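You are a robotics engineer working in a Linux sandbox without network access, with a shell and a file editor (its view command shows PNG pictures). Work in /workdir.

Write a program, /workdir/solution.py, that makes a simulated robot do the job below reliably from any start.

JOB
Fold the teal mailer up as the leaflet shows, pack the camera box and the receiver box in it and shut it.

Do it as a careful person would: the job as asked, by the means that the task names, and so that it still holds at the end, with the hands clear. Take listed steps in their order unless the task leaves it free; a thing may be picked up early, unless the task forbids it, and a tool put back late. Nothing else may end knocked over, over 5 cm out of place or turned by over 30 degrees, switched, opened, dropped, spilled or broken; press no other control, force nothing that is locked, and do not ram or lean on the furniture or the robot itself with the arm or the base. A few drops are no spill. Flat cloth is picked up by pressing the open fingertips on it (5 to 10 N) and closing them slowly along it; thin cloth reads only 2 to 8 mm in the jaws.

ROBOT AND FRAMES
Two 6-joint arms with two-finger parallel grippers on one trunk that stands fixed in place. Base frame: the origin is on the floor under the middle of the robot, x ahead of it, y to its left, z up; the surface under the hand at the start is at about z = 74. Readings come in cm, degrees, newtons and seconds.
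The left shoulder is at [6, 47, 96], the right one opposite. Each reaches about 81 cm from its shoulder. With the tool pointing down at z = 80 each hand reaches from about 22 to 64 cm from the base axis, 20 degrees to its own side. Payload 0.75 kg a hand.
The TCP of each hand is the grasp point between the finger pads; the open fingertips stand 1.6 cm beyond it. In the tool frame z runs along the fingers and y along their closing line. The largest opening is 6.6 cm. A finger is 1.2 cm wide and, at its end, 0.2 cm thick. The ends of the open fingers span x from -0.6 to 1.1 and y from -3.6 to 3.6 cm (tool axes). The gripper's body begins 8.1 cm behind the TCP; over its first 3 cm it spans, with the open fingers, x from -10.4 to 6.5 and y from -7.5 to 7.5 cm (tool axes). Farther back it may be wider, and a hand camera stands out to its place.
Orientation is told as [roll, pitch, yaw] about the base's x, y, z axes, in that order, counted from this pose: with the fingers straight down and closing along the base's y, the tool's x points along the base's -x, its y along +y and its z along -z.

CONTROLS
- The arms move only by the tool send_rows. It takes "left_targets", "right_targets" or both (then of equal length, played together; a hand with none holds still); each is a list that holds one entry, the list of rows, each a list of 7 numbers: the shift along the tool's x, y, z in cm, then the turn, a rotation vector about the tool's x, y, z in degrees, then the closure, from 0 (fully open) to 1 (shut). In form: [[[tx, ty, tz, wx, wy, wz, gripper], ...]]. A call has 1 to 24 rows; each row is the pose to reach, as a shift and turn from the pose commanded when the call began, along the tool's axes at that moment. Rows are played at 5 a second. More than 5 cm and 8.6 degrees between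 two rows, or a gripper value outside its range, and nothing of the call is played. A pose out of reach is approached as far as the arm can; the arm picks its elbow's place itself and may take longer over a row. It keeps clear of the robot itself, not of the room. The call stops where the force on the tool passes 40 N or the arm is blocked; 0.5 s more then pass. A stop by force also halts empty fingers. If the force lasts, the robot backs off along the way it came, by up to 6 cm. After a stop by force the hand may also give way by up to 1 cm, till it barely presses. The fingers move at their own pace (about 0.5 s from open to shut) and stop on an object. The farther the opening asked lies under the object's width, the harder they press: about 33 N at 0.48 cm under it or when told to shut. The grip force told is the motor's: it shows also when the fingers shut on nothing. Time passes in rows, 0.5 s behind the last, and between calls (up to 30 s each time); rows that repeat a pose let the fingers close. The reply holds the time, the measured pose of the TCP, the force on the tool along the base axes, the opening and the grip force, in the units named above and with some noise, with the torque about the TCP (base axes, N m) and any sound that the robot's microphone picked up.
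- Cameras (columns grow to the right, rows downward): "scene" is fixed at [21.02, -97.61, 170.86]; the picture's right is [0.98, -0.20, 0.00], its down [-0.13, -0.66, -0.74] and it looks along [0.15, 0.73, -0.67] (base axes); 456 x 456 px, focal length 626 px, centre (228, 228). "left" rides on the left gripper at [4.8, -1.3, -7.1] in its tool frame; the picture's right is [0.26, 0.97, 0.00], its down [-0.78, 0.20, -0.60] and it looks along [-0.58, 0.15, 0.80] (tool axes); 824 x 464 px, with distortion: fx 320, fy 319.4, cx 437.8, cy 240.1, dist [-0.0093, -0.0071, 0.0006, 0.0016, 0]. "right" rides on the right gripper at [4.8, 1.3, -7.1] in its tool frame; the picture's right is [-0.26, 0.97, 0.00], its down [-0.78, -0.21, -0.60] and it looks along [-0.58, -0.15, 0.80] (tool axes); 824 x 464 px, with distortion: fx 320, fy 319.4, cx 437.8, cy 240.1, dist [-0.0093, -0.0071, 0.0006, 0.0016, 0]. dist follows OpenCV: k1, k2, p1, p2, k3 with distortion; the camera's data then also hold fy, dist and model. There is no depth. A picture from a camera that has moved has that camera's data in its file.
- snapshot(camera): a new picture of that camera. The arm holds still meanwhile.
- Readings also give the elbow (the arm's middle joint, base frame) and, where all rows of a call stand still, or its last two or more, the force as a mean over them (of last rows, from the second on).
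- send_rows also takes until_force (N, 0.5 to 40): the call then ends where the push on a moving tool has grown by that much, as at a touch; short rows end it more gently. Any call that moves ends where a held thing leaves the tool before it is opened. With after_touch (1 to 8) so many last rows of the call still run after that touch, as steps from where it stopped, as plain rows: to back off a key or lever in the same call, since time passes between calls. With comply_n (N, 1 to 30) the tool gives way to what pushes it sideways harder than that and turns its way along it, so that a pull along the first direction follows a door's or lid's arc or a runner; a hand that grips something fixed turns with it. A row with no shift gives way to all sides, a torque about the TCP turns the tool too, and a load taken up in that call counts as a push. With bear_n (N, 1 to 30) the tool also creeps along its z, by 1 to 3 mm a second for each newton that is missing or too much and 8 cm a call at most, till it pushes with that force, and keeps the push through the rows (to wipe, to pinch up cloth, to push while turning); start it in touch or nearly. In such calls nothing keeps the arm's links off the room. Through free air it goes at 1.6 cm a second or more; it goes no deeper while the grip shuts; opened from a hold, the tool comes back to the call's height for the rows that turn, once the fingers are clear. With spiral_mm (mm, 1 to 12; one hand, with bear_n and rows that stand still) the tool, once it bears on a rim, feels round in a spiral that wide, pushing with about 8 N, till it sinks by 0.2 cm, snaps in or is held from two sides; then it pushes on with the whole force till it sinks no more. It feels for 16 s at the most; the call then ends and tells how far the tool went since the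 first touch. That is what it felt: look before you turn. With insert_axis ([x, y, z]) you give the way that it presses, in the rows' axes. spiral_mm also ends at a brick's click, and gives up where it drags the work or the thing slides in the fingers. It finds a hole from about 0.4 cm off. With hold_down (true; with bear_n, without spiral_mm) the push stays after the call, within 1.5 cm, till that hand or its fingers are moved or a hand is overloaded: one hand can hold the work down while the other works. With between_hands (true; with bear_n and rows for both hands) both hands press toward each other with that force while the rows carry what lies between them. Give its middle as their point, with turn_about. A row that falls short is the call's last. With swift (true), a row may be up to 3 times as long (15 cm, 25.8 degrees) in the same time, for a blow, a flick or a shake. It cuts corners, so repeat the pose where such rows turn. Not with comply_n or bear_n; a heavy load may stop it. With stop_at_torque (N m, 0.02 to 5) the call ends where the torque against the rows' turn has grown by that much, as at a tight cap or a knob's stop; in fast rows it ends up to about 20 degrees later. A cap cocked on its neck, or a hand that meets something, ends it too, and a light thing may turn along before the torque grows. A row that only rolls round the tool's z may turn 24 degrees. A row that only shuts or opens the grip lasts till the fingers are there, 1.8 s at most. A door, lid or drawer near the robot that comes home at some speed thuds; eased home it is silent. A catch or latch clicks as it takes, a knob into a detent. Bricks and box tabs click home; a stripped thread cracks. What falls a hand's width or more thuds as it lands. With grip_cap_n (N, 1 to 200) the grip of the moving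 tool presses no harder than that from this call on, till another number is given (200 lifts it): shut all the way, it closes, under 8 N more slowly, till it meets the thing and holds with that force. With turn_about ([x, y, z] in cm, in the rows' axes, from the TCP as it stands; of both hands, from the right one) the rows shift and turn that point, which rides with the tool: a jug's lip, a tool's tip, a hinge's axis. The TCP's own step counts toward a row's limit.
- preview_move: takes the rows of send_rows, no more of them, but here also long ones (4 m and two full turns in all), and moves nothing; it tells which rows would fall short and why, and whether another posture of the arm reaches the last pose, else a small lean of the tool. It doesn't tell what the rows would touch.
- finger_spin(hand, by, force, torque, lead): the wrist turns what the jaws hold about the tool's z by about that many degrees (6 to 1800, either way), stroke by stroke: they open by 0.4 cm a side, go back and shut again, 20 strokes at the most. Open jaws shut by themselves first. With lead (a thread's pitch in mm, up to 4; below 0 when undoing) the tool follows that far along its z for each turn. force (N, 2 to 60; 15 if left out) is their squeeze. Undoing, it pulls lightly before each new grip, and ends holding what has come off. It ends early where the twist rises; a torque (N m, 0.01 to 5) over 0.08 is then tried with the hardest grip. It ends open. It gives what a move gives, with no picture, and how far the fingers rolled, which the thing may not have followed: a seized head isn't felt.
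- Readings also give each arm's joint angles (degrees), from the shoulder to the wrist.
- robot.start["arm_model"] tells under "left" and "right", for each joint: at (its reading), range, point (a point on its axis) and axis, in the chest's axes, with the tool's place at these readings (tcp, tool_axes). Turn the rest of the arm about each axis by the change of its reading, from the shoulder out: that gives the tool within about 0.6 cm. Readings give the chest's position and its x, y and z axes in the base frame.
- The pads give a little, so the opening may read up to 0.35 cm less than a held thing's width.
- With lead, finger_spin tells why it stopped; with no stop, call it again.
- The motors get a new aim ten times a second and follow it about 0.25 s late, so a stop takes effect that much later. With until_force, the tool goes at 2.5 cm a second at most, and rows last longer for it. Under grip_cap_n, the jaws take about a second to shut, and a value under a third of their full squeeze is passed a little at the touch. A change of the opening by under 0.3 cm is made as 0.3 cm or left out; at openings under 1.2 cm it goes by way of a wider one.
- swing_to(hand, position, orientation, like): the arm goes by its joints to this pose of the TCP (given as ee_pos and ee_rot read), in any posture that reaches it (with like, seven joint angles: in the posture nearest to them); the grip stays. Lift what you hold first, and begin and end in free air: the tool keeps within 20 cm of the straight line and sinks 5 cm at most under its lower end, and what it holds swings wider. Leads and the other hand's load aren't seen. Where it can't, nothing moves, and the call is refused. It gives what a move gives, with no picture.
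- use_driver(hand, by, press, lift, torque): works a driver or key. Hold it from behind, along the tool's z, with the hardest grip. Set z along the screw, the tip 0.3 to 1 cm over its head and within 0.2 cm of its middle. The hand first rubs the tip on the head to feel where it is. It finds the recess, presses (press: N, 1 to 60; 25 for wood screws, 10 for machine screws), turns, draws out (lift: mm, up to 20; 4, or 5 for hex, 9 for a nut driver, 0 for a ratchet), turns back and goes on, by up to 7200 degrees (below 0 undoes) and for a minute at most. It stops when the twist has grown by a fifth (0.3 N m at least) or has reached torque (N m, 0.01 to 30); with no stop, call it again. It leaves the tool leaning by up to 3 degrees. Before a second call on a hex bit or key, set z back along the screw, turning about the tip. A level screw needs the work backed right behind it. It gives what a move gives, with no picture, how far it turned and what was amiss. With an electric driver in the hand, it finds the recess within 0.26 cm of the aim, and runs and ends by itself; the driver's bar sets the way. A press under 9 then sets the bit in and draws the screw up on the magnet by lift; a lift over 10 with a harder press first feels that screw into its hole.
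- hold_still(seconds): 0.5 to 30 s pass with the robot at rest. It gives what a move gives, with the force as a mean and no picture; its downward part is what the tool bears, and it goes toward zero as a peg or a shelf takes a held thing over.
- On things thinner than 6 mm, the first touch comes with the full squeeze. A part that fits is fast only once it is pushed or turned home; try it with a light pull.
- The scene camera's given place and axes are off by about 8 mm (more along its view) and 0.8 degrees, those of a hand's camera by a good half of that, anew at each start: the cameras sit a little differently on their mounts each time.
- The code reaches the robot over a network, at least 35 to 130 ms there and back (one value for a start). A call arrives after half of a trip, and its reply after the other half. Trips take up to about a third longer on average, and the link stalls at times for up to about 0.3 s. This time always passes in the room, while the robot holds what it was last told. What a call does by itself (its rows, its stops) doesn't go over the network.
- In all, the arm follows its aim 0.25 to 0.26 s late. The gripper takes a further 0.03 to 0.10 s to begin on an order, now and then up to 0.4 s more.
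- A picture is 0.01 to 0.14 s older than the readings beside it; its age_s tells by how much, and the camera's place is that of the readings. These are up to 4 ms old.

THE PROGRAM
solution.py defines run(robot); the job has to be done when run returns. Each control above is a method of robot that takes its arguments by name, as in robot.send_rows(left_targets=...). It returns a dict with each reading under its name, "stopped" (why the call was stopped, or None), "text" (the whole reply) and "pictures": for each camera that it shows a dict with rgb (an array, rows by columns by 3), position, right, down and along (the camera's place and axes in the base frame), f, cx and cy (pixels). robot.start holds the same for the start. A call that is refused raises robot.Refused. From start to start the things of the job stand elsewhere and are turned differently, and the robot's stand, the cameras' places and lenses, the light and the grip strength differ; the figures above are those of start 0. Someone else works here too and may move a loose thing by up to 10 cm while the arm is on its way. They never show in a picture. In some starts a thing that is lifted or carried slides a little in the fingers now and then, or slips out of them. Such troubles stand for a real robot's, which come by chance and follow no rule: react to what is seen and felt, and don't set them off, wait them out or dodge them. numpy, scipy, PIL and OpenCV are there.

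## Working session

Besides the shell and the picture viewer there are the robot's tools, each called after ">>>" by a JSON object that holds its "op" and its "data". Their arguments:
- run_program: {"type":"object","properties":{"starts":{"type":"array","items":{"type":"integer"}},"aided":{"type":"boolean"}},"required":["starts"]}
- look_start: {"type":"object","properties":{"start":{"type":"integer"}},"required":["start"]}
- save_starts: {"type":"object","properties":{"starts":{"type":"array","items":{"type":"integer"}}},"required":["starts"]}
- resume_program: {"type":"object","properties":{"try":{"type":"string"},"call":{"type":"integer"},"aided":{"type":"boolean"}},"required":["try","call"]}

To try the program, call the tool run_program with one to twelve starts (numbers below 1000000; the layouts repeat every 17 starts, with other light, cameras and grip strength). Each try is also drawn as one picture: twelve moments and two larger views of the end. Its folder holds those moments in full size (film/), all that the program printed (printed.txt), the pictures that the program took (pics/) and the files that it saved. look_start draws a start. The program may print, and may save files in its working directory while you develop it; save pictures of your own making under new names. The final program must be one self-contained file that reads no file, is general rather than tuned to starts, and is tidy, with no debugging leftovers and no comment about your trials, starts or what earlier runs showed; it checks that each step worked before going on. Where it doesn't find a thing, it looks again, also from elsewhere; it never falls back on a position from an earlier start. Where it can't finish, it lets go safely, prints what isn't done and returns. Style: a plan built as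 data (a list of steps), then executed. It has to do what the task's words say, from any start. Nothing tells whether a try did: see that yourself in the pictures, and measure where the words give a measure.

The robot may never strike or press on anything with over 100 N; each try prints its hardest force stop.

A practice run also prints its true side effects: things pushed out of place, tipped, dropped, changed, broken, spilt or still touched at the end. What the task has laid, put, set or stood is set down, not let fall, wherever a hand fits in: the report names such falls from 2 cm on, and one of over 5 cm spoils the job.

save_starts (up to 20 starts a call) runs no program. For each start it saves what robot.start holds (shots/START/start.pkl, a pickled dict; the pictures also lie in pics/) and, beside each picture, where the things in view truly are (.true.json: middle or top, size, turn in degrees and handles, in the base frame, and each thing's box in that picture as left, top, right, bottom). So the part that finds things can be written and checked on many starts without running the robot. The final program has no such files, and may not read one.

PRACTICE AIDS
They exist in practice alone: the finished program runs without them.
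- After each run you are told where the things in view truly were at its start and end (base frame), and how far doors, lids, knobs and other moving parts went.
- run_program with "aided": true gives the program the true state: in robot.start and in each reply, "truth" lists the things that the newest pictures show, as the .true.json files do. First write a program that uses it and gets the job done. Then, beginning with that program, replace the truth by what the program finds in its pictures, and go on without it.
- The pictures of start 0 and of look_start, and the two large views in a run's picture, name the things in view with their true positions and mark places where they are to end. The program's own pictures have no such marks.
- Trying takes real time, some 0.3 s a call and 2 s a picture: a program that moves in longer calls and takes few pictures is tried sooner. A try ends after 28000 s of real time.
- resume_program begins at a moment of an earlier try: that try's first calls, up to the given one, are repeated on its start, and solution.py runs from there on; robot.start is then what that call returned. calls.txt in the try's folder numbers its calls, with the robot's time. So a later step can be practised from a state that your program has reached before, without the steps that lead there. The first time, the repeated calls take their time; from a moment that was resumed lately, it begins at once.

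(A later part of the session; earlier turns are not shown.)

>>> {"op": "run_program", "data": {"starts": [28,213,245,215,248,257,207,235,234,236,237,225], "aided": true}}

```text
start 28: the program ran to its end; ended at 1137 s after 565 calls; force stops 0; side effects: none; picture: runs/110_start28/film.png
truly, at the start (base frame, cm): teal mailer middle [35.5, 3.8, 74.1], turned -59.0 degrees; camera box middle [33.8, 33.1, 75.0], turned -118.0 degrees; teal mailer inside top [35.9, 4.0, 74.3], turned -59.0 degrees; receiver box middle [32.0, -27.2, 74.9], turned -146.0 degrees; teal mailer right front ear middle [34.0, -10.6, 74.1], turned to -0.0 degrees (shut 90.0, open 0.0); teal mailer right outer wall middle [42.0, -7.0, 74.1], turned to -0.0 degrees (shut 90.0, open 0.0); teal mailer right wall top middle [43.8, -9.9, 74.1], turned to 0.0 degrees (shut 90.0, open 0.0); teal mailer right inner wall middle [45.5, -12.9, 74.1], turned to 0.0 degrees (shut 90.0, open 0.0); teal mailer front wall middle [28.0, -0.7, 74.1], turned to 0.0 degrees (shut 90.0, open 0.0); teal mailer left outer wall middle [29.1, 14.5, 74.1], turned to -0.0 degrees (shut 90.0, open 0.0); teal mailer left wall top middle [27.3, 17.5, 74.1], turned to 0.0 degrees (shut 90.0, open 0.0); teal mailer left back ear middle [37.1, 18.1, 74.1], turned to 0.0 degrees (shut 90.0, open 0.0); teal mailer left inner wall middle [25.6, 20.4, 74.1], turned to 0.0 degrees (shut 90.0, open 0.0); teal mailer left front ear middle [22.2, 9.2, 74.1], turned to -0.0 degrees (shut 90.0, open 0.0); teal mailer back wall middle [43.1, 8.3, 74.1], turned to -0.0 degrees (shut 90.0, open 0.0); teal mailer right back ear middle [48.9, -1.6, 74.1], turned to 0.0 degrees (shut 90.0, open 0.0)
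truly, at the end (base frame, cm): teal mailer left wall top middle [40.5, 8.7, 80.4], turned to 93.5 degrees (shut 90.0, open 0.0); teal mailer right wall top middle [41.1, -9.3, 80.4], turned to 92.7 degrees (shut 90.0, open 0.0); teal mailer left lid wing middle [40.6, 7.9, 77.9], turned to 88.9 degrees (shut 90.0, open 0.0); teal mailer left outer wall middle [40.5, 9.0, 77.3], turned to 89.6 degrees (shut 90.0, open 0.0); teal mailer right lid wing middle [41.1, -8.5, 77.9], turned to 89.0 degrees (shut 90.0, open 0.0); teal mailer right outer wall middle [41.1, -9.7, 77.3], turned to 89.6 degrees (shut 90.0, open 0.0); teal mailer left inner wall middle [40.5, 8.3, 77.3], turned to 86.0 degrees (shut 90.0, open 0.0); teal mailer right inner wall middle [41.0, -8.9, 77.3], turned to 86.7 degrees (shut 90.0, open 0.0); teal mailer lid middle [40.8, -0.3, 80.2], turned to 91.3 degrees (shut 90.0, open 0.0); teal mailer front wall middle [35.1, -0.5, 77.3], turned to 89.2 degrees (shut 90.0, open 0.0); teal mailer tuck flap middle [35.4, -0.5, 77.2], turned to 88.3 degrees (shut 90.0, open 0.0); teal mailer back wall middle [46.4, -0.1, 77.3], turned to 91.1 degrees (shut 90.0, open 0.0)
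truly, parts that move: teal mailer right front ear turns from 90 (shut) to 0 (open) degrees: -0 at the start, -39.2 to 143.6 on the way, 89.5 at the end; teal mailer right outer wall turns from 90 (shut) to 0 (open) degrees: -0 at the start, -13 to 90.4 on the way, 89.6 at the end; teal mailer right wall top turns from 90 (shut) to 0 (open) degrees: 0 at the start, -1.3 to 98.2 on the way, 92.7 at the end; teal mailer right inner wall turns from 90 (shut) to 0 (open) degrees: 0 at the start, -0.1 to 109.1 on the way, 86.7 at the end; teal mailer front wall turns from 90 (shut) to 0 (open) degrees: 0 at the start, -0.1 to 151 on the way, 89.2 at the end; teal mailer left outer wall turns from 90 (shut) to 0 (open) degrees: -0 at the start, -1.6 to 90.4 on the way, 89.6 at the end; teal mailer left wall top turns from 90 (shut) to 0 (open) degrees: 0 at the start, -1.4 to 94.9 on the way, 93.5 at the end; teal mailer left back ear turns from 90 (shut) to 0 (open) degrees: 0 at the start, -76.4 to 144.2 on the way, 89.5 at the end

start 213: the program ran to its end; ended at 1082 s after 525 calls; force stops 0; side effects: none; picture: runs/110_start213/film.png
truly, at the start (base frame, cm): teal mailer middle [38.5, -7.5, 74.1], turned -127.0 degrees; camera box middle [35.0, 29.9, 75.0], turned 111.0 degrees; teal mailer inside top [38.9, -7.7, 74.3], turned -127.0 degrees; receiver box middle [41.2, -36.3, 74.9], turned -154.0 degrees; teal mailer right back ear middle [38.6, -21.9, 74.1], turned to 0.0 degrees (shut 90.0, open 0.0); teal mailer right outer wall middle [31.1, -17.5, 74.1], turned to -0.0 degrees (shut 90.0, open 0.0); teal mailer right wall top middle [29.0, -20.3, 74.1], turned to 0.0 degrees (shut 90.0, open 0.0); teal mailer right inner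 wall middle [26.9, -23.0, 74.1], turned to 0.0 degrees (shut 90.0, open 0.0); teal mailer right lid wing middle [46.3, -26.3, 74.1], turned to 0.0 degrees (shut 90.0, open 0.0); teal mailer back wall middle [45.6, -12.7, 74.1], turned to -0.0 degrees (shut 90.0, open 0.0); teal mailer right front ear middle [24.7, -11.5, 74.1], turned to -0.0 degrees (shut 90.0, open 0.0); teal mailer lid middle [52.5, -17.9, 74.1], turned to -0.0 degrees (shut 90.0, open 0.0); teal mailer front wall middle [31.5, -2.2, 74.1], turned to 0.0 degrees (shut 90.0, open 0.0); teal mailer left front ear middle [38.4, 6.9, 74.1], turned to -0.0 degrees (shut 90.0, open 0.0); teal mailer tuck flap middle [59.2, -22.8, 74.1], turned to -0.0 degrees (shut 90.0, open 0.0); teal mailer left back ear middle [52.3, -3.4, 74.1], turned to 0.0 degrees (shut 90.0, open 0.0)
truly, at the end (base frame, cm): teal mailer right wall top middle [40.2, -9.6, 80.4], turned to 92.7 degrees (shut 90.0, open 0.0); teal mailer left wall top middle [39.9, 8.5, 80.4], turned to 93.3 degrees (shut 90.0, open 0.0); teal mailer right lid wing middle [40.4, -8.8, 77.9], turned to 89.0 degrees (shut 90.0, open 0.0); teal mailer right outer wall middle [40.3, -9.9, 77.3], turned to 89.6 degrees (shut 90.0, open 0.0); teal mailer right inner wall middle [40.2, -9.2, 77.3], turned to 86.7 degrees (shut 90.0, open 0.0); teal mailer left lid wing middle [40.1, 7.7, 77.9], turned to 88.8 degrees (shut 90.0, open 0.0); teal mailer left outer wall middle [39.9, 8.8, 77.3], turned to 89.6 degrees (shut 90.0, open 0.0); teal mailer left inner wall middle [39.9, 8.1, 77.3], turned to 86.3 degrees (shut 90.0, open 0.0); teal mailer lid middle [40.1, -0.5, 80.2], turned to 91.5 degrees (shut 90.0, open 0.0); teal mailer front wall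 middle [34.4, -0.6, 77.3], turned to 89.3 degrees (shut 90.0, open 0.0); teal mailer tuck flap middle [34.7, -0.6, 77.2], turned to 88.1 degrees (shut 90.0, open 0.0); teal mailer back wall middle [45.7, -0.4, 77.3], turned to 90.9 degrees (shut 90.0, open 0.0)
truly, parts that move: teal mailer right back ear turns from 90 (shut) to 0 (open) degrees: 0 at the start, -12.4 to 144 on the way, 89.5 at the end; teal mailer right outer wall turns from 90 (shut) to 0 (open) degrees: -0 at the start, -13.4 to 90.4 on the way, 89.6 at the end; teal mailer right wall top turns from 90 (shut) to 0 (open) degrees: 0 at the start, -1.7 to 98.5 on the way, 92.7 at the end; teal mailer right inner wall turns from 90 (shut) to 0 (open) degrees: 0 at the start, 0 to 108.1 on the way, 86.7 at the end; teal mailer right lid wing turns from 90 (shut) to 0 (open) degrees: 0 at the start, -0.7 to 91.6 on the way, 89 at the end; teal mailer back wall turns from 90 (shut) to 0 (open) degrees: -0 at the start, -0 to 142.1 on the way, 90.9 at the end; teal mailer right front ear turns from 90 (shut) to 0 (open) degrees: -0 at the start, -35.5 to 142.4 on the way, 89.5 at the end; teal mailer lid turns from 90 (shut) to 0 (open) degrees: -0 at the start, -0.3 to 91.5 on the way, 91.5 at the end

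start 245: the program ran to its end; ended at 1019 s after 497 calls; force stops 0; side effects: none; picture: runs/110_start245/film.png
truly, at the start (base frame, cm): teal mailer middle [34.8, -12.3, 74.1], turned -89.0 degrees; camera box middle [35.3, 23.6, 75.0], turned 42.0 degrees; teal mailer inside top [35.2, -12.3, 74.3], turned -89.0 degrees; receiver box middle [40.2, -41.2, 74.9], turned 33.0 degrees; teal mailer right wall top middle [35.1, -28.3, 74.1], turned to 0.0 degrees (shut 90.0, open 0.0); teal mailer right inner wall middle [35.1, -31.8, 74.1], turned to 0.0 degrees (shut 90.0, open 0.0); teal mailer right outer wall middle [35.0, -24.8, 74.1], turned to 0.0 degrees (shut 90.0, open 0.0); teal mailer right back ear middle [43.7, -23.7, 74.1], turned to 0.0 degrees (shut 90.0, open 0.0); teal mailer left front ear middle [26.0, -1.0, 74.1], turned to -0.0 degrees (shut 90.0, open 0.0); teal mailer left wall top middle [34.6, 3.6, 74.1], turned to 0.0 degrees (shut 90.0, open 0.0); teal mailer left outer wall middle [34.7, 0.2, 74.1], turned to -0.0 degrees (shut 90.0, open 0.0); teal mailer left inner wall middle [34.5, 7.1, 74.1], turned to 0.0 degrees (shut 90.0, open 0.0); teal mailer right front ear middle [26.4, -24.0, 74.1], turned to -0.0 degrees (shut 90.0, open 0.0); teal mailer right lid wing middle [52.5, -22.6, 74.1], turned to 0.0 degrees (shut 90.0, open 0.0); teal mailer left back ear middle [43.3, -0.7, 74.1], turned to 0.0 degrees (shut 90.0, open 0.0); teal mailer front wall middle [26.1, -12.5, 74.1], turned to -0.0 degrees (shut 90.0, open 0.0)
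truly, at the end (base frame, cm): teal mailer right wall top middle [40.2, -9.5, 80.4], turned to 92.5 degrees (shut 90.0, open 0.0); teal mailer left wall top middle [39.6, 8.5, 80.5], turned to 84.6 degrees (shut 90.0, open 0.0); teal mailer right lid wing middle [40.3, -8.7, 77.9], turned to 89.0 degrees (shut 90.0, open 0.0); teal mailer right outer wall middle [40.2, -9.8, 77.3], turned to 89.6 degrees (shut 90.0, open 0.0); teal mailer right inner wall middle [40.2, -9.1, 77.3], turned to 86.9 degrees (shut 90.0, open 0.0); teal mailer left lid wing middle [39.8, 7.8, 77.9], turned to 88.5 degrees (shut 90.0, open 0.0); teal mailer left outer wall middle [39.6, 8.9, 77.3], turned to 89.6 degrees (shut 90.0, open 0.0); teal mailer left inner wall middle [39.6, 8.2, 77.4], turned to 95.3 degrees (shut 90.0, open 0.0); teal mailer lid middle [40.0, -0.5, 80.2], turned to 91.5 degrees (shut 90.0, open 0.0); teal mailer front wall middle [34.2, -0.7, 77.3], turned to 89.3 degrees (shut 90.0, open 0.0); teal mailer tuck flap middle [34.5, -0.7, 77.2], turned to 88.1 degrees (shut 90.0, open 0.0); teal mailer back wall middle [45.5, -0.3, 77.3], turned to 90.9 degrees (shut 90.0, open 0.0)
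truly, parts that move: teal mailer right wall top turns from 90 (shut) to 0 (open) degrees: 0 at the start, -1.4 to 98.2 on the way, 92.5 at the end; teal mailer right inner wall turns from 90 (shut) to 0 (open) degrees: 0 at the start, 0 to 109.4 on the way, 86.9 at the end; teal mailer right outer wall turns from 90 (shut) to 0 (open) degrees: 0 at the start, -10.5 to 90.4 on the way, 89.6 at the end; teal mailer right back ear turns from 90 (shut) to 0 (open) degrees: 0 at the start, -9 to 144.8 on the way, 89.5 at the end; teal mailer left front ear turns from 90 (shut) to 0 (open) degrees: -0 at the start, -44.3 to 141.1 on the way, 89.5 at the end; teal mailer left wall top turns from 90 (shut) to 0 (open) degrees: 0 at the start, -1.4 to 84.6 on the way, 84.6 at the end; teal mailer left outer wall turns from 90 (shut) to 0 (open) degrees: -0 at the start, -0.8 to 91.4 on the way, 89.6 at the end; teal mailer left inner wall turns from 90 (shut) to 0 (open) degrees: 0 at the start, 0 to 111.7 on the way, 95.3 at the end

start 215: the program ran to its end; ended at 1110 s after 559 calls; force stops 0; side effects: none; picture: runs/110_start215/film.png
truly, at the start (base frame, cm): teal mailer middle [35.5, 3.8, 74.1], turned -59.0 degrees; camera box middle [33.8, 33.1, 75.0], turned -118.0 degrees; teal mailer inside top [35.9, 4.0, 74.3], turned -59.0 degrees; receiver box middle [32.0, -27.2, 74.9], turned -146.0 degrees; teal mailer right front ear middle [34.0, -10.6, 74.1], turned to -0.0 degrees (shut 90.0, open 0.0); teal mailer right outer wall middle [42.0, -7.0, 74.1], turned to -0.0 degrees (shut 90.0, open 0.0); teal mailer right wall top middle [43.8, -9.9, 74.1], turned to 0.0 degrees (shut 90.0, open 0.0); teal mailer right inner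 wall middle [45.5, -12.9, 74.1], turned to 0.0 degrees (shut 90.0, open 0.0); teal mailer front wall middle [28.0, -0.7, 74.1], turned to 0.0 degrees (shut 90.0, open 0.0); teal mailer left outer wall middle [29.1, 14.5, 74.1], turned to -0.0 degrees (shut 90.0, open 0.0); teal mailer left back ear middle [37.1, 18.1, 74.1], turned to 0.0 degrees (shut 90.0, open 0.0); teal mailer left wall top middle [27.3, 17.5, 74.1], turned to 0.0 degrees (shut 90.0, open 0.0); teal mailer left inner wall middle [25.6, 20.4, 74.1], turned to 0.0 degrees (shut 90.0, open 0.0); teal mailer left front ear middle [22.2, 9.2, 74.1], turned to -0.0 degrees (shut 90.0, open 0.0); teal mailer back wall middle [43.1, 8.3, 74.1], turned to -0.0 degrees (shut 90.0, open 0.0); teal mailer right back ear middle [48.9, -1.6, 74.1], turned to 0.0 degrees (shut 90.0, open 0.0)
truly, at the end (base frame, cm): teal mailer right wall top middle [41.4, -9.7, 80.4], turned to 93.2 degrees (shut 90.0, open 0.0); teal mailer left wall top middle [40.8, 8.3, 80.5], turned to 90.4 degrees (shut 90.0, open 0.0); teal mailer right lid wing middle [41.5, -8.9, 77.9], turned to 89.0 degrees (shut 90.0, open 0.0); teal mailer right outer wall middle [41.4, -10.1, 77.3], turned to 89.6 degrees (shut 90.0, open 0.0); teal mailer right inner wall middle [41.4, -9.3, 77.3], turned to 86.2 degrees (shut 90.0, open 0.0); teal mailer left lid wing middle [41.0, 7.5, 77.9], turned to 88.8 degrees (shut 90.0, open 0.0); teal mailer left outer wall middle [40.8, 8.6, 77.3], turned to 89.6 degrees (shut 90.0, open 0.0); teal mailer left inner wall middle [40.8, 7.9, 77.3], turned to 89.2 degrees (shut 90.0, open 0.0); teal mailer lid middle [41.2, -0.7, 80.2], turned to 91.3 degrees (shut 90.0, open 0.0); teal mailer front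 wall middle [35.4, -0.9, 77.3], turned to 89.2 degrees (shut 90.0, open 0.0); teal mailer tuck flap middle [35.7, -0.9, 77.2], turned to 88.3 degrees (shut 90.0, open 0.0); teal mailer back wall middle [46.7, -0.5, 77.3], turned to 91.1 degrees (shut 90.0, open 0.0)
truly, parts that move: teal mailer right front ear turns from 90 (shut) to 0 (open) degrees: -0 at the start, -39.2 to 143.1 on the way, 89.5 at the end; teal mailer right outer wall turns from 90 (shut) to 0 (open) degrees: -0 at the start, -13.9 to 90.4 on the way, 89.6 at the end; teal mailer right wall top turns from 90 (shut) to 0 (open) degrees: 0 at the start, -0.5 to 98.6 on the way, 93.2 at the end; teal mailer right inner wall turns from 90 (shut) to 0 (open) degrees: 0 at the start, 0 to 107.9 on the way, 86.2 at the end; teal mailer front wall turns from 90 (shut) to 0 (open) degrees: 0 at the start, -0.1 to 151 on the way, 89.2 at the end; teal mailer left outer wall turns from 90 (shut) to 0 (open) degrees: -0 at the start, -0.7 to 90.5 on the way, 89.6 at the end; teal mailer left back ear turns from 90 (shut) to 0 (open) degrees: 0 at the start, -76.8 to 144.3 on the way, 89.5 at the end; teal mailer left wall top turns from 90 (shut) to 0 (open) degrees: 0 at the start, -1.5 to 91.4 on the way, 90.4 at the end

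start 248: the program ran to its end; ended at 1027 s after 502 calls; force stops 0; side effects: none; picture: runs/110_start248/film.png
truly, at the start (base frame, cm): teal mailer middle [41.2, 12.7, 74.1], turned -63.0 degrees; camera box middle [34.0, 41.5, 75.0], turned 169.0 degrees; teal mailer inside top [41.5, 12.9, 74.3], turned -63.0 degrees; receiver box middle [36.0, -25.4, 74.9], turned -67.0 degrees; teal mailer left inner wall middle [32.4, 30.0, 74.1], turned to 0.0 degrees (shut 90.0, open 0.0); teal mailer left wall top middle [33.9, 27.0, 74.1], turned to 0.0 degrees (shut 90.0, open 0.0); teal mailer left back ear middle [43.7, 26.9, 74.1], turned to 0.0 degrees (shut 90.0, open 0.0); teal mailer left outer wall middle [35.5, 23.9, 74.1], turned to -0.0 degrees (shut 90.0, open 0.0); teal mailer right front ear middle [38.7, -1.4, 74.1], turned to -0.0 degrees (shut 90.0, open 0.0); teal mailer front wall middle [33.4, 8.8, 74.1], turned to 0.0 degrees (shut 90.0, open 0.0); teal mailer left lid wing middle [52.0, 30.0, 74.1], turned to 0.0 degrees (shut 90.0, open 0.0); teal mailer left front ear middle [28.2, 19.1, 74.1], turned to -0.0 degrees (shut 90.0, open 0.0); teal mailer right outer wall middle [46.8, 1.6, 74.1], turned to -0.0 degrees (shut 90.0, open 0.0); teal mailer right wall top middle [48.4, -1.5, 74.1], turned to 0.0 degrees (shut 90.0, open 0.0); teal mailer back wall middle [49.0, 16.7, 74.1], turned to -0.0 degrees (shut 90.0, open 0.0); teal mailer right inner wall middle [50.0, -4.6, 74.1], turned to 0.0 degrees (shut 90.0, open 0.0)
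truly, at the end (base frame, cm): teal mailer right wall top middle [40.2, -9.4, 80.4], turned to 92.6 degrees (shut 90.0, open 0.0); teal mailer left wall top middle [39.6, 8.6, 80.5], turned to 86.0 degrees (shut 90.0, open 0.0); teal mailer right lid wing middle [40.3, -8.6, 77.9], turned to 89.0 degrees (shut 90.0, open 0.0); teal mailer right outer wall middle [40.2, -9.7, 77.3], turned to 89.6 degrees (shut 90.0, open 0.0); teal mailer right inner wall middle [40.2, -9.0, 77.3], turned to 86.8 degrees (shut 90.0, open 0.0); teal mailer left lid wing middle [39.8, 7.9, 77.9], turned to 88.0 degrees (shut 90.0, open 0.0); teal mailer left outer wall middle [39.6, 9.0, 77.3], turned to 89.6 degrees (shut 90.0, open 0.0); teal mailer left inner wall middle [39.6, 8.3, 77.4], turned to 94.3 degrees (shut 90.0, open 0.0); teal mailer lid middle [40.0, -0.4, 80.2], turned to 91.5 degrees (shut 90.0, open 0.0); teal mailer front wall middle [34.2, -0.6, 77.3], turned to 89.3 degrees (shut 90.0, open 0.0); teal mailer tuck flap middle [34.5, -0.6, 77.2], turned to 88.1 degrees (shut 90.0, open 0.0); teal mailer back wall middle [45.5, -0.2, 77.3], turned to 90.9 degrees (shut 90.0, open 0.0)
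truly, parts that move: teal mailer left inner wall turns from 90 (shut) to 0 (open) degrees: 0 at the start, 0 to 111.1 on the way, 94.3 at the end; teal mailer left wall top turns from 90 (shut) to 0 (open) degrees: 0 at the start, -0.9 to 86 on the way, 86 at the end; teal mailer left back ear turns from 90 (shut) to 0 (open) degrees: 0 at the start, -76.5 to 141.6 on the way, 89.5 at the end; teal mailer left outer wall turns from 90 (shut) to 0 (open) degrees: -0 at the start, -0.8 to 91.7 on the way, 89.6 at the end; teal mailer right front ear turns from 90 (shut) to 0 (open) degrees: -0 at the start, -28.5 to 143.9 on the way, 89.5 at the end; teal mailer front wall turns from 90 (shut) to 0 (open) degrees: 0 at the start, 0 to 148.6 on the way, 89.3 at the end; teal mailer left lid wing turns from 90 (shut) to 0 (open) degrees: 0 at the start, 0 to 93.1 on the way, 88 at the end; teal mailer left front ear turns from 90 (shut) to 0 (open) degrees: -0 at the start, -44.8 to 140.1 on the way, 89.5 at the end

start 257: the program ran to its end; ended at 1108 s after 547 calls; force stops 0; side effects: none; picture: runs/110_start257/film.png
truly, at the start (base frame, cm): teal mailer middle [29.5, -1.4, 74.1], turned -60.0 degrees; camera box middle [29.9, 28.6, 75.0], turned 31.0 degrees; teal mailer inside top [29.9, -1.2, 74.3], turned -60.0 degrees; receiver box middle [27.3, -28.2, 74.9], turned 94.0 degrees; teal mailer left back ear middle [31.3, 12.8, 74.1], turned to 0.0 degrees (shut 90.0, open 0.0); teal mailer right inner wall middle [39.1, -18.3, 74.1], turned to 0.0 degrees (shut 90.0, open 0.0); teal mailer right wall top middle [37.4, -15.3, 74.1], turned to 0.0 degrees (shut 90.0, open 0.0); teal mailer left lid wing middle [39.5, 16.4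, 74.1], turned to 0.0 degrees (shut 90.0, open 0.0); teal mailer left outer wall middle [23.3, 9.4, 74.1], turned to -0.0 degrees (shut 90.0, open 0.0); teal mailer left wall top middle [21.6, 12.4, 74.1], turned to 0.0 degrees (shut 90.0, open 0.0); teal mailer back wall middle [37.2, 2.9, 74.1], turned to -0.0 degrees (shut 90.0, open 0.0); teal mailer right outer wall middle [35.7, -12.3, 74.1], turned to -0.0 degrees (shut 90.0, open 0.0); teal mailer left inner wall middle [19.9, 15.4, 74.1], turned to 0.0 degrees (shut 90.0, open 0.0); teal mailer right front ear middle [27.7, -15.7, 74.1], turned to -0.0 degrees (shut 90.0, open 0.0); teal mailer lid middle [44.7, 7.2, 74.1], turned to -0.0 degrees (shut 90.0, open 0.0); teal mailer right back ear middle [42.7, -7.1, 74.1], turned to 0.0 degrees (shut 90.0, open 0.0)
truly, at the end (base frame, cm): teal mailer left wall top middle [39.7, 8.6, 80.5], turned to 88.4 degrees (shut 90.0, open 0.0); teal mailer right wall top middle [40.7, -9.4, 80.4], turned to 93.1 degrees (shut 90.0, open 0.0); teal mailer left lid wing middle [39.8, 7.8, 77.9], turned to 88.9 degrees (shut 90.0, open 0.0); teal mailer left outer wall middle [39.7, 8.9, 77.3], turned to 89.6 degrees (shut 90.0, open 0.0); teal mailer right lid wing middle [40.7, -8.6, 77.9], turned to 89.0 degrees (shut 90.0, open 0.0); teal mailer right outer wall middle [40.7, -9.8, 77.3], turned to 89.6 degrees (shut 90.0, open 0.0); teal mailer left inner wall middle [39.7, 8.2, 77.4], turned to 91.1 degrees (shut 90.0, open 0.0); teal mailer right inner wall middle [40.6, -9.0, 77.3], turned to 86.3 degrees (shut 90.0, open 0.0); teal mailer lid middle [40.2, -0.4, 80.2], turned to 91.3 degrees (shut 90.0, open 0.0); teal mailer front wall middle [34.5, -0.7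, 77.3], turned to 89.2 degrees (shut 90.0, open 0.0); teal mailer tuck flap middle [34.8, -0.7, 77.2], turned to 88.3 degrees (shut 90.0, open 0.0); teal mailer back wall middle [45.8, -0.1, 77.3], turned to 91.1 degrees (shut 90.0, open 0.0)
truly, parts that move: teal mailer left back ear turns from 90 (shut) to 0 (open) degrees: 0 at the start, -76.7 to 140.9 on the way, 89.5 at the end; teal mailer right inner wall turns from 90 (shut) to 0 (open) degrees: 0 at the start, 0 to 108.4 on the way, 86.3 at the end; teal mailer right wall top turns from 90 (shut) to 0 (open) degrees: 0 at the start, -0.6 to 98.2 on the way, 93.1 at the end; teal mailer left lid wing turns from 90 (shut) to 0 (open) degrees: 0 at the start, -0.1 to 92.1 on the way, 88.9 at the end; teal mailer left outer wall turns from 90 (shut) to 0 (open) degrees: -0 at the start, -0.9 to 92 on the way, 89.6 at the end; teal mailer left wall top turns from 90 (shut) to 0 (open) degrees: 0 at the start, -1.5 to 89.8 on the way, 88.4 at the end; teal mailer back wall turns from 90 (shut) to 0 (open) degrees: -0 at the start, -0 to 142.7 on the way, 91.1 at the end; teal mailer right outer wall turns from 90 (shut) to 0 (open) degrees: -0 at the start, -16 to 90.4 on the way, 89.6 at the end

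start 207: the program ran to its end; ended at 1078 s after 532 calls; force stops 0; side effects: none; picture: runs/110_start207/film.png
truly, at the start (base frame, cm): teal mailer middle [38.7, -10.4, 74.1], turned -121.0 degrees; camera box middle [36.7, 27.9, 75.0], turned -107.0 degrees; teal mailer inside top [39.0, -10.6, 74.3], turned -121.0 degrees; receiver box middle [42.5, -36.4, 74.9], turned 89.0 degrees; teal mailer right back ear middle [40.1, -24.7, 74.1], turned to 0.0 degrees (shut 90.0, open 0.0); teal mailer right wall top middle [30.4, -24.1, 74.1], turned to 0.0 degrees (shut 90.0, open 0.0); teal mailer right outer wall middle [32.2, -21.1, 74.1], turned to -0.0 degrees (shut 90.0, open 0.0); teal mailer right inner wall middle [28.6, -27.0, 74.1], turned to 0.0 degrees (shut 90.0, open 0.0); teal mailer right lid wing middle [48.2, -28.4, 74.1], turned to 0.0 degrees (shut 90.0, open 0.0); teal mailer right front ear middle [25.3, -15.8, 74.1], turned to -0.0 degrees (shut 90.0, open 0.0); teal mailer back wall middle [46.2, -15.0, 74.1], turned to -0.0 degrees (shut 90.0, open 0.0); teal mailer left front ear middle [37.2, 3.9, 74.1], turned to -0.0 degrees (shut 90.0, open 0.0); teal mailer front wall middle [31.1, -5.9, 74.1], turned to 0.0 degrees (shut 90.0, open 0.0); teal mailer lid middle [53.6, -19.4, 74.1], turned to -0.0 degrees (shut 90.0, open 0.0); teal mailer left outer wall middle [45.1, 0.3, 74.1], turned to -0.0 degrees (shut 90.0, open 0.0); teal mailer left wall top middle [46.9, 3.3, 74.1], turned to 0.0 degrees (shut 90.0, open 0.0)
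truly, at the end (base frame, cm): teal mailer right wall top middle [39.9, -9.3, 80.4], turned to 92.9 degrees (shut 90.0, open 0.0); teal mailer left wall top middle [39.3, 8.8, 80.4], turned to 93.3 degrees (shut 90.0, open 0.0); teal mailer right lid wing middle [40.0, -8.5, 77.9], turned to 89.0 degrees (shut 90.0, open 0.0); teal mailer right outer wall middle [40.0, -9.6, 77.3], turned to 89.6 degrees (shut 90.0, open 0.0); teal mailer left lid wing middle [39.4, 8.0, 77.9], turned to 88.7 degrees (shut 90.0, open 0.0); teal mailer left outer wall middle [39.2, 9.1, 77.3], turned to 89.6 degrees (shut 90.0, open 0.0); teal mailer right inner wall middle [39.9, -8.9, 77.3], turned to 86.5 degrees (shut 90.0, open 0.0); teal mailer left inner wall middle [39.3, 8.4, 77.3], turned to 86.3 degrees (shut 90.0, open 0.0); teal mailer lid middle [39.7, -0.2, 80.2], turned to 91.5 degrees (shut 90.0, open 0.0); teal mailer front wall middle [33.9, -0.5, 77.3], turned to 89.3 degrees (shut 90.0, open 0.0); teal mailer tuck flap middle [34.2, -0.4, 77.2], turned to 88.1 degrees (shut 90.0, open 0.0); teal mailer back wall middle [45.2, 0.0, 77.3], turned to 90.9 degrees (shut 90.0, open 0.0)
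truly, parts that move: teal mailer right back ear turns from 90 (shut) to 0 (open) degrees: 0 at the start, -12.8 to 142.4 on the way, 89.5 at the end; teal mailer right wall top turns from 90 (shut) to 0 (open) degrees: 0 at the start, -0.7 to 98.7 on the way, 92.9 at the end; teal mailer right outer wall turns from 90 (shut) to 0 (open) degrees: -0 at the start, -14.3 to 90.4 on the way, 89.6 at the end; teal mailer right inner wall turns from 90 (shut) to 0 (open) degrees: 0 at the start, 0 to 109.6 on the way, 86.5 at the end; teal mailer right lid wing turns from 90 (shut) to 0 (open) degrees: 0 at the start, 0 to 92.7 on the way, 89 at the end; teal mailer right front ear turns from 90 (shut) to 0 (open) degrees: -0 at the start, -37.6 to 142 on the way, 89.5 at the end; teal mailer back wall turns from 90 (shut) to 0 (open) degrees: -0 at the start, -0 to 142.2 on the way, 90.9 at the end; teal mailer left front ear turns from 90 (shut) to 0 (open) degrees: -0 at the start, -47.5 to 142.5 on the way, 89.5 at the end

start 235: the program ran to its end; ended at 1154 s after 591 calls; force stops 0; side effects: none; picture: runs/110_start235/film.png
truly, at the start (base frame, cm): teal mailer middle [31.6, 2.2, 74.1], turned -128.0 degrees; camera box middle [36.0, 37.3, 75.0], turned 158.0 degrees; teal mailer inside top [31.9, 1.9, 74.3], turned -128.0 degrees; receiver box middle [36.6, -32.0, 74.9], turned -101.0 degrees; teal mailer right back ear middle [31.4, -12.2, 74.1], turned to 0.0 degrees (shut 90.0, open 0.0); teal mailer right lid wing middle [38.9, -16.9, 74.1], turned to 0.0 degrees (shut 90.0, open 0.0); teal mailer right outer wall middle [23.9, -7.7, 74.1], turned to -0.0 degrees (shut 90.0, open 0.0); teal mailer right wall top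 middle [21.8, -10.4, 74.1], turned to 0.0 degrees (shut 90.0, open 0.0); teal mailer right inner wall middle [19.7, -13.1, 74.1], turned to 0.0 degrees (shut 90.0, open 0.0); teal mailer back wall middle [38.6, -3.2, 74.1], turned to -0.0 degrees (shut 90.0, open 0.0); teal mailer lid middle [45.4, -8.6, 74.1], turned to -0.0 degrees (shut 90.0, open 0.0); teal mailer right front ear middle [17.7, -1.5, 74.1], turned to -0.0 degrees (shut 90.0, open 0.0); teal mailer tuck flap middle [51.9, -13.7, 74.1], turned to -0.0 degrees (shut 90.0, open 0.0); teal mailer left front ear middle [31.9, 16.6, 74.1], turned to -0.0 degrees (shut 90.0, open 0.0); teal mailer front wall middle [24.7, 7.6, 74.1], turned to 0.0 degrees (shut 90.0, open 0.0); teal mailer left lid wing middle [51.9, -0.3, 74.1], turned to 0.0 degrees (shut 90.0, open 0.0)
truly, at the end (base frame, cm): teal mailer middle [36.8, 1.2, 74.1], turned -90.0 degrees; camera box middle [39.5, 42.9, 75.0], turned 158.0 degrees; teal mailer inside top [37.2, 1.2, 74.3], turned -90.0 degrees; receiver box middle [35.7, -43.2, 74.9], turned 179.0 degrees; teal mailer tuck flap middle [42.2, 1.2, 94.2], turned to -0.0 degrees (shut 90.0, open 0.0); teal mailer lid middle [42.3, 1.2, 85.9], turned to -0.3 degrees (shut 90.0, open 0.0); teal mailer left lid wing middle [42.3, 11.7, 86.0], turned to 0.0 degrees (shut 90.0, open 0.0); teal mailer left wall top middle [36.9, 10.3, 80.4], turned to 91.9 degrees (shut 90.0, open 0.0); teal mailer right inner wall middle [36.8, -17.4, 76.7], turned to 31.7 degrees (shut 90.0, open 0.0); teal mailer right lid wing middle [42.3, -9.3, 86.0], turned to 0.1 degrees (shut 90.0, open 0.0); teal mailer front wall middle [31.2, 1.3, 77.3], turned to 91.2 degrees (shut 90.0, open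 0.0); teal mailer left inner wall middle [36.9, 9.9, 77.3], turned to 87.4 degrees (shut 90.0, open 0.0); teal mailer back wall middle [42.4, 1.2, 77.3], turned to 91.0 degrees (shut 90.0, open 0.0); teal mailer left outer wall middle [36.9, 10.6, 77.3], turned to 89.6 degrees (shut 90.0, open 0.0); teal mailer right wall top middle [36.8, -14.7, 74.6], turned to 3.9 degrees (shut 90.0, open 0.0); teal mailer left back ear middle [39.9, 10.2, 77.1], turned to 89.5 degrees (shut 90.0, open 0.0)
truly, parts that move: teal mailer right back ear turns from 90 (shut) to 0 (open) degrees: 0 at the start, -12.4 to 141.6 on the way, 83.8 at the end; teal mailer right lid wing turns from 90 (shut) to 0 (open) degrees: 0 at the start, 0 to 0.1 on the way, 0.1 at the end; teal mailer right outer wall turns from 90 (shut) to 0 (open) degrees: -0 at the start, -12.4 to 24.8 on the way, 4 at the end; teal mailer right wall top turns from 90 (shut) to 0 (open) degrees: 0 at the start, -1.4 to 19.9 on the way, 3.9 at the end; teal mailer right inner wall turns from 90 (shut) to 0 (open) degrees: 0 at the start, 0 to 80.8 on the way, 31.7 at the end; teal mailer back wall turns from 90 (shut) to 0 (open) degrees: -0 at the start, -0.1 to 142 on the way, 91 at the end; teal mailer lid turns from 90 (shut) to 0 (open) degrees: -0 at the start, -0.4 to 0.1 on the way, -0.3 at the end; teal mailer right front ear turns from 90 (shut) to 0 (open) degrees: -0 at the start, -29.4 to 140.7 on the way, 68.6 at the end

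start 234: the program ran to its end; ended at 1157 s after 583 calls; force stops 0; side effects: none; picture: runs/110_start234/film.png
truly, at the start (base frame, cm): teal mailer middle [33.6, 6.8, 74.1], turned -89.0 degrees; camera box middle [37.5, 40.2, 75.0], turned 51.0 degrees; teal mailer inside top [34.0, 6.8, 74.3], turned -89.0 degrees; receiver box middle [38.2, -22.7, 74.9], turned 99.0 degrees; teal mailer left inner wall middle [33.2, 26.2, 74.1], turned to 0.0 degrees (shut 90.0, open 0.0); teal mailer left wall top middle [33.3, 22.8, 74.1], turned to 0.0 degrees (shut 90.0, open 0.0); teal mailer left back ear middle [42.1, 18.5, 74.1], turned to 0.0 degrees (shut 90.0, open 0.0); teal mailer left outer wall middle [33.4, 19.3, 74.1], turned to -0.0 degrees (shut 90.0, open 0.0); teal mailer left lid wing middle [50.9, 17.7, 74.1], turned to 0.0 degrees (shut 90.0, open 0.0); teal mailer right front ear middle [25.2, -4.8, 74.1], turned to -0.0 degrees (shut 90.0, open 0.0); teal mailer right outer wall middle [33.8, -5.7, 74.1], turned to -0.0 degrees (shut 90.0, open 0.0); teal mailer right wall top middle [33.9, -9.2, 74.1], turned to 0.0 degrees (shut 90.0, open 0.0); teal mailer left front ear middle [24.7, 18.2, 74.1], turned to -0.0 degrees (shut 90.0, open 0.0); teal mailer right inner wall middle [34.0, -12.6, 74.1], turned to 0.0 degrees (shut 90.0, open 0.0); teal mailer front wall middle [24.8, 6.7, 74.1], turned to 0.0 degrees (shut 90.0, open 0.0); teal mailer right back ear middle [42.5, -4.5, 74.1], turned to 0.0 degrees (shut 90.0, open 0.0)
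truly, at the end (base frame, cm): teal mailer right wall top middle [42.6, -9.9, 80.4], turned to 92.7 degrees (shut 90.0, open 0.0); teal mailer left wall top middle [40.8, 8.0, 80.4], turned to 93.8 degrees (shut 90.0, open 0.0); teal mailer right lid wing middle [42.6, -9.1, 77.9], turned to 89.0 degrees (shut 90.0, open 0.0); teal mailer right outer wall middle [42.6, -10.2, 77.3], turned to 89.6 degrees (shut 90.0, open 0.0); teal mailer right inner wall middle [42.5, -9.5, 77.3], turned to 86.7 degrees (shut 90.0, open 0.0); teal mailer left outer wall middle [40.8, 8.4, 77.3], turned to 89.6 degrees (shut 90.0, open 0.0); teal mailer left lid wing middle [41.0, 7.3, 77.9], turned to 88.3 degrees (shut 90.0, open 0.0); teal mailer left inner wall middle [40.9, 7.7, 77.3], turned to 86.2 degrees (shut 90.0, open 0.0); teal mailer lid middle [41.8, -0.9, 80.2], turned to 91.5 degrees (shut 90.0, open 0.0); teal mailer front wall middle [36.0, -1.5, 77.3], turned to 89.3 degrees (shut 90.0, open 0.0); teal mailer tuck flap middle [36.4, -1.5, 77.2], turned to 88.1 degrees (shut 90.0, open 0.0); teal mailer back wall middle [47.3, -0.4, 77.3], turned to 90.9 degrees (shut 90.0, open 0.0)
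truly, parts that move: teal mailer left inner wall turns from 90 (shut) to 0 (open) degrees: 0 at the start, 0 to 109.3 on the way, 86.2 at the end; teal mailer left wall top turns from 90 (shut) to 0 (open) degrees: 0 at the start, -0.6 to 94.7 on the way, 93.8 at the end; teal mailer left back ear turns from 90 (shut) to 0 (open) degrees: 0 at the start, -75.7 to 141.7 on the way, 89.5 at the end; teal mailer left outer wall turns from 90 (shut) to 0 (open) degrees: -0 at the start, -1 to 91.7 on the way, 89.6 at the end; teal mailer left lid wing turns from 90 (shut) to 0 (open) degrees: 0 at the start, 0 to 91.7 on the way, 88.3 at the end; teal mailer right front ear turns from 90 (shut) to 0 (open) degrees: -0 at the start, -31.7 to 141.9 on the way, 89.5 at the end; teal mailer right outer wall turns from 90 (shut) to 0 (open) degrees: -0 at the start, -12 to 90.4 on the way, 89.6 at the end; teal mailer right wall top turns from 90 (shut) to 0 (open) degrees: 0 at the start, -0.6 to 99.1 on the way, 92.7 at the end

start 236: the program ran to its end; ended at 1054 s after 519 calls; force stops 0; side effects: none; picture: runs/110_start236/film.png
truly, at the start (base frame, cm): teal mailer middle [32.2, 5.6, 74.1], turned -97.0 degrees; camera box middle [37.2, 39.4, 75.0], turned -154.0 degrees; teal mailer inside top [32.6, 5.5, 74.3], turned -97.0 degrees; receiver box middle [29.9, -22.4, 74.9], turned -36.0 degrees; teal mailer left inner wall middle [34.5, 24.9, 74.1], turned to 0.0 degrees (shut 90.0, open 0.0); teal mailer right outer wall middle [30.8, -6.8, 74.1], turned to -0.0 degrees (shut 90.0, open 0.0); teal mailer left wall top middle [34.1, 21.4, 74.1], turned to 0.0 degrees (shut 90.0, open 0.0); teal mailer right front ear middle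 [22.3, -4.9, 74.1], turned to -0.0 degrees (shut 90.0, open 0.0); teal mailer right wall top middle [30.4, -10.3, 74.1], turned to 0.0 degrees (shut 90.0, open 0.0); teal mailer left back ear middle [42.2, 16.0, 74.1], turned to 0.0 degrees (shut 90.0, open 0.0); teal mailer left outer wall middle [33.7, 18.0, 74.1], turned to -0.0 degrees (shut 90.0, open 0.0); teal mailer right inner wall middle [30.0, -13.7, 74.1], turned to 0.0 degrees (shut 90.0, open 0.0); teal mailer right back ear middle [39.5, -6.9, 74.1], turned to 0.0 degrees (shut 90.0, open 0.0); teal mailer front wall middle [23.5, 6.6, 74.1], turned to 0.0 degrees (shut 90.0, open 0.0); teal mailer left lid wing middle [50.8, 14.0, 74.1], turned to 0.0 degrees (shut 90.0, open 0.0); teal mailer back wall middle [41.0, 4.6, 74.1], turned to -0.0 degrees (shut 90.0, open 0.0)
truly, at the end (base frame, cm): teal mailer right wall top middle [40.3, -9.9, 80.4], turned to 92.5 degrees (shut 90.0, open 0.0); teal mailer left wall top middle [39.9, 8.2, 80.4], turned to 93.0 degrees (shut 90.0, open 0.0); teal mailer right lid wing middle [40.4, -9.1, 77.9], turned to 89.0 degrees (shut 90.0, open 0.0); teal mailer right outer wall middle [40.3, -10.2, 77.3], turned to 89.6 degrees (shut 90.0, open 0.0); teal mailer left lid wing middle [40.0, 7.4, 77.9], turned to 88.5 degrees (shut 90.0, open 0.0); teal mailer left outer wall middle [39.8, 8.5, 77.3], turned to 89.6 degrees (shut 90.0, open 0.0); teal mailer right inner wall middle [40.2, -9.5, 77.3], turned to 86.8 degrees (shut 90.0, open 0.0); teal mailer left inner wall middle [39.9, 7.8, 77.3], turned to 86.9 degrees (shut 90.0, open 0.0); teal mailer lid middle [40.1, -0.8, 80.2], turned to 91.5 degrees (shut 90.0, open 0.0); teal mailer front wall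 middle [34.4, -1.0, 77.3], turned to 89.3 degrees (shut 90.0, open 0.0); teal mailer tuck flap middle [34.7, -1.0, 77.2], turned to 88.1 degrees (shut 90.0, open 0.0); teal mailer back wall middle [45.7, -0.7, 77.3], turned to 90.9 degrees (shut 90.0, open 0.0)
truly, parts that move: teal mailer left inner wall turns from 90 (shut) to 0 (open) degrees: 0 at the start, 0 to 109.7 on the way, 86.9 at the end; teal mailer right outer wall turns from 90 (shut) to 0 (open) degrees: -0 at the start, -16 to 90.4 on the way, 89.6 at the end; teal mailer left wall top turns from 90 (shut) to 0 (open) degrees: 0 at the start, -1.5 to 94 on the way, 93 at the end; teal mailer right front ear turns from 90 (shut) to 0 (open) degrees: -0 at the start, -37.9 to 140.5 on the way, 89.5 at the end; teal mailer right wall top turns from 90 (shut) to 0 (open) degrees: 0 at the start, -0.7 to 98.2 on the way, 92.5 at the end; teal mailer left back ear turns from 90 (shut) to 0 (open) degrees: 0 at the start, -76.8 to 142.2 on the way, 89.5 at the end; teal mailer left outer wall turns from 90 (shut) to 0 (open) degrees: -0 at the start, -0.5 to 91.1 on the way, 89.6 at the end; teal mailer right inner wall turns from 90 (shut) to 0 (open) degrees: 0 at the start, 0 to 104.7 on the way, 86.8 at the end

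start 237: the program ran to its end; ended at 1058 s after 507 calls; force stops 0; side effects: none; picture: runs/110_start237/film.png
truly, at the start (base frame, cm): teal mailer middle [29.1, 5.7, 74.1], turned -94.0 degrees; camera box middle [31.6, 38.6, 75.0], turned -93.0 degrees; teal mailer inside top [29.5, 5.7, 74.3], turned -94.0 degrees; receiver box middle [29.5, -24.1, 74.9], turned -87.0 degrees; teal mailer left inner wall middle [30.4, 25.0, 74.1], turned to 0.0 degrees (shut 90.0, open 0.0); teal mailer left wall top middle [30.2, 21.6, 74.1], turned to 0.0 degrees (shut 90.0, open 0.0); teal mailer left back ear middle [38.5, 16.5, 74.1], turned to 0.0 degrees (shut 90.0, open 0.0); teal mailer left outer wall middle [29.9, 18.2, 74.1], turned to -0.0 degrees (shut 90.0, open 0.0); teal mailer right outer wall middle [28.2, -6.8, 74.1], turned to -0.0 degrees (shut 90.0, open 0.0); teal mailer right wall top middle [27.9, -10.3, 74.1], turned to 0.0 degrees (shut 90.0, open 0.0); teal mailer right inner wall middle [27.7, -13.7, 74.1], turned to 0.0 degrees (shut 90.0, open 0.0); teal mailer left lid wing middle [47.2, 15.0, 74.1], turned to 0.0 degrees (shut 90.0, open 0.0); teal mailer right back ear middle [36.9, -6.4, 74.1], turned to 0.0 degrees (shut 90.0, open 0.0); teal mailer right front ear middle [19.6, -5.2, 74.1], turned to -0.0 degrees (shut 90.0, open 0.0); teal mailer left front ear middle [21.2, 17.8, 74.1], turned to -0.0 degrees (shut 90.0, open 0.0); teal mailer back wall middle [37.9, 5.1, 74.1], turned to -0.0 degrees (shut 90.0, open 0.0)
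truly, at the end (base frame, cm): teal mailer right wall top middle [41.3, -9.4, 80.4], turned to 92.9 degrees (shut 90.0, open 0.0); teal mailer left wall top middle [40.5, 8.6, 80.4], turned to 92.5 degrees (shut 90.0, open 0.0); teal mailer right lid wing middle [41.4, -8.6, 77.9], turned to 89.0 degrees (shut 90.0, open 0.0); teal mailer right outer wall middle [41.3, -9.8, 77.3], turned to 89.6 degrees (shut 90.0, open 0.0); teal mailer right inner wall middle [41.3, -9.0, 77.3], turned to 86.5 degrees (shut 90.0, open 0.0); teal mailer left lid wing middle [40.6, 7.8, 77.9], turned to 89.0 degrees (shut 90.0, open 0.0); teal mailer left outer wall middle [40.4, 8.9, 77.3], turned to 89.6 degrees (shut 90.0, open 0.0); teal mailer left inner wall middle [40.5, 8.2, 77.3], turned to 86.9 degrees (shut 90.0, open 0.0); teal mailer lid middle [40.9, -0.4, 80.2], turned to 91.2 degrees (shut 90.0, open 0.0); teal mailer front wall middle [35.2, -0.7, 77.3], turned to 89.2 degrees (shut 90.0, open 0.0); teal mailer tuck flap middle [35.5, -0.7, 77.2], turned to 88.4 degrees (shut 90.0, open 0.0); teal mailer back wall middle [46.5, -0.2, 77.3], turned to 91.2 degrees (shut 90.0, open 0.0)
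truly, parts that move: teal mailer left inner wall turns from 90 (shut) to 0 (open) degrees: 0 at the start, 0 to 109.3 on the way, 86.9 at the end; teal mailer left wall top turns from 90 (shut) to 0 (open) degrees: 0 at the start, -1.7 to 94.3 on the way, 92.5 at the end; teal mailer left back ear turns from 90 (shut) to 0 (open) degrees: 0 at the start, -76.6 to 143.1 on the way, 89.5 at the end; teal mailer left outer wall turns from 90 (shut) to 0 (open) degrees: -0 at the start, -0.6 to 91.4 on the way, 89.6 at the end; teal mailer right outer wall turns from 90 (shut) to 0 (open) degrees: -0 at the start, -15.3 to 90.4 on the way, 89.6 at the end; teal mailer right wall top turns from 90 (shut) to 0 (open) degrees: 0 at the start, -0.6 to 99 on the way, 92.9 at the end; teal mailer right inner wall turns from 90 (shut) to 0 (open) degrees: 0 at the start, 0 to 108.7 on the way, 86.5 at the end; teal mailer left lid wing turns from 90 (shut) to 0 (open) degrees: 0 at the start, -0.8 to 91.6 on the way, 89 at the end

start 225: the program ran to its end; ended at 1044 s after 509 calls; force stops 0; side effects: none; picture: runs/110_start225/film.png
truly, at the start (base frame, cm): teal mailer middle [39.2, 18.1, 74.1], turned -53.0 degrees; camera box middle [36.1, 41.1, 75.0], turned 19.0 degrees; teal mailer inside top [39.5, 18.3, 74.3], turned -53.0 degrees; receiver box middle [38.5, -27.1, 74.9], turned 18.0 degrees; teal mailer left back ear middle [39.1, 32.5, 74.1], turned to 0.0 degrees (shut 90.0, open 0.0); teal mailer left lid wing middle [46.7, 37.0, 74.1], turned to 0.0 degrees (shut 90.0, open 0.0); teal mailer left wall top middle [29.5, 30.8, 74.1], turned to 0.0 degrees (shut 90.0, open 0.0); teal mailer left outer wall middle [31.6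, 28.0, 74.1], turned to -0.0 degrees (shut 90.0, open 0.0); teal mailer left inner wall middle [27.5, 33.5, 74.1], turned to 0.0 degrees (shut 90.0, open 0.0); teal mailer right front ear middle [39.3, 3.7, 74.1], turned to -0.0 degrees (shut 90.0, open 0.0); teal mailer back wall middle [46.2, 23.4, 74.1], turned to -0.0 degrees (shut 90.0, open 0.0); teal mailer lid middle [53.1, 28.7, 74.1], turned to -0.0 degrees (shut 90.0, open 0.0); teal mailer right wall top middle [48.9, 5.4, 74.1], turned to 0.0 degrees (shut 90.0, open 0.0); teal mailer right outer wall middle [46.8, 8.1, 74.1], turned to -0.0 degrees (shut 90.0, open 0.0); teal mailer tuck flap middle [59.7, 33.7, 74.1], turned to -0.0 degrees (shut 90.0, open 0.0); teal mailer front wall middle [32.3, 12.8, 74.1], turned to 0.0 degrees (shut 90.0, open 0.0)
truly, at the end (base frame, cm): teal mailer right wall top middle [40.6, -9.7, 80.4], turned to 92.8 degrees (shut 90.0, open 0.0); teal mailer left wall top middle [40.0, 8.4, 80.4], turned to 92.8 degrees (shut 90.0, open 0.0); teal mailer right lid wing middle [40.7, -8.9, 77.9], turned to 89.0 degrees (shut 90.0, open 0.0); teal mailer left lid wing middle [40.1, 7.6, 77.9], turned to 88.9 degrees (shut 90.0, open 0.0); teal mailer left outer wall middle [40.0, 8.7, 77.3], turned to 89.6 degrees (shut 90.0, open 0.0); teal mailer right outer wall middle [40.6, -10.0, 77.3], turned to 89.6 degrees (shut 90.0, open 0.0); teal mailer right inner wall middle [40.6, -9.3, 77.3], turned to 86.6 degrees (shut 90.0, open 0.0); teal mailer left inner wall middle [40.0, 8.0, 77.3], turned to 86.7 degrees (shut 90.0, open 0.0); teal mailer lid middle [40.3, -0.7, 80.2], turned to 91.5 degrees (shut 90.0, open 0.0); teal mailer front wall middle [34.6, -0.8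, 77.3], turned to 89.3 degrees (shut 90.0, open 0.0); teal mailer tuck flap middle [34.9, -0.8, 77.2], turned to 88.1 degrees (shut 90.0, open 0.0); teal mailer back wall middle [45.9, -0.5, 77.3], turned to 90.9 degrees (shut 90.0, open 0.0)
truly, parts that move: teal mailer left back ear turns from 90 (shut) to 0 (open) degrees: 0 at the start, -75.6 to 141.7 on the way, 89.5 at the end; teal mailer left lid wing turns from 90 (shut) to 0 (open) degrees: 0 at the start, -1 to 91.2 on the way, 88.9 at the end; teal mailer left wall top turns from 90 (shut) to 0 (open) degrees: 0 at the start, -1.7 to 94.3 on the way, 92.8 at the end; teal mailer left outer wall turns from 90 (shut) to 0 (open) degrees: -0 at the start, -0.9 to 90.5 on the way, 89.6 at the end; teal mailer left inner wall turns from 90 (shut) to 0 (open) degrees: 0 at the start, 0 to 109.5 on the way, 86.7 at the end; teal mailer right front ear turns from 90 (shut) to 0 (open) degrees: -0 at the start, -31.4 to 140.4 on the way, 89.5 at the end; teal mailer back wall turns from 90 (shut) to 0 (open) degrees: -0 at the start, -0 to 141.8 on the way, 90.9 at the end; teal mailer lid turns from 90 (shut) to 0 (open) degrees: -0 at the start, -0.2 to 91.5 on the way, 91.5 at the end
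```

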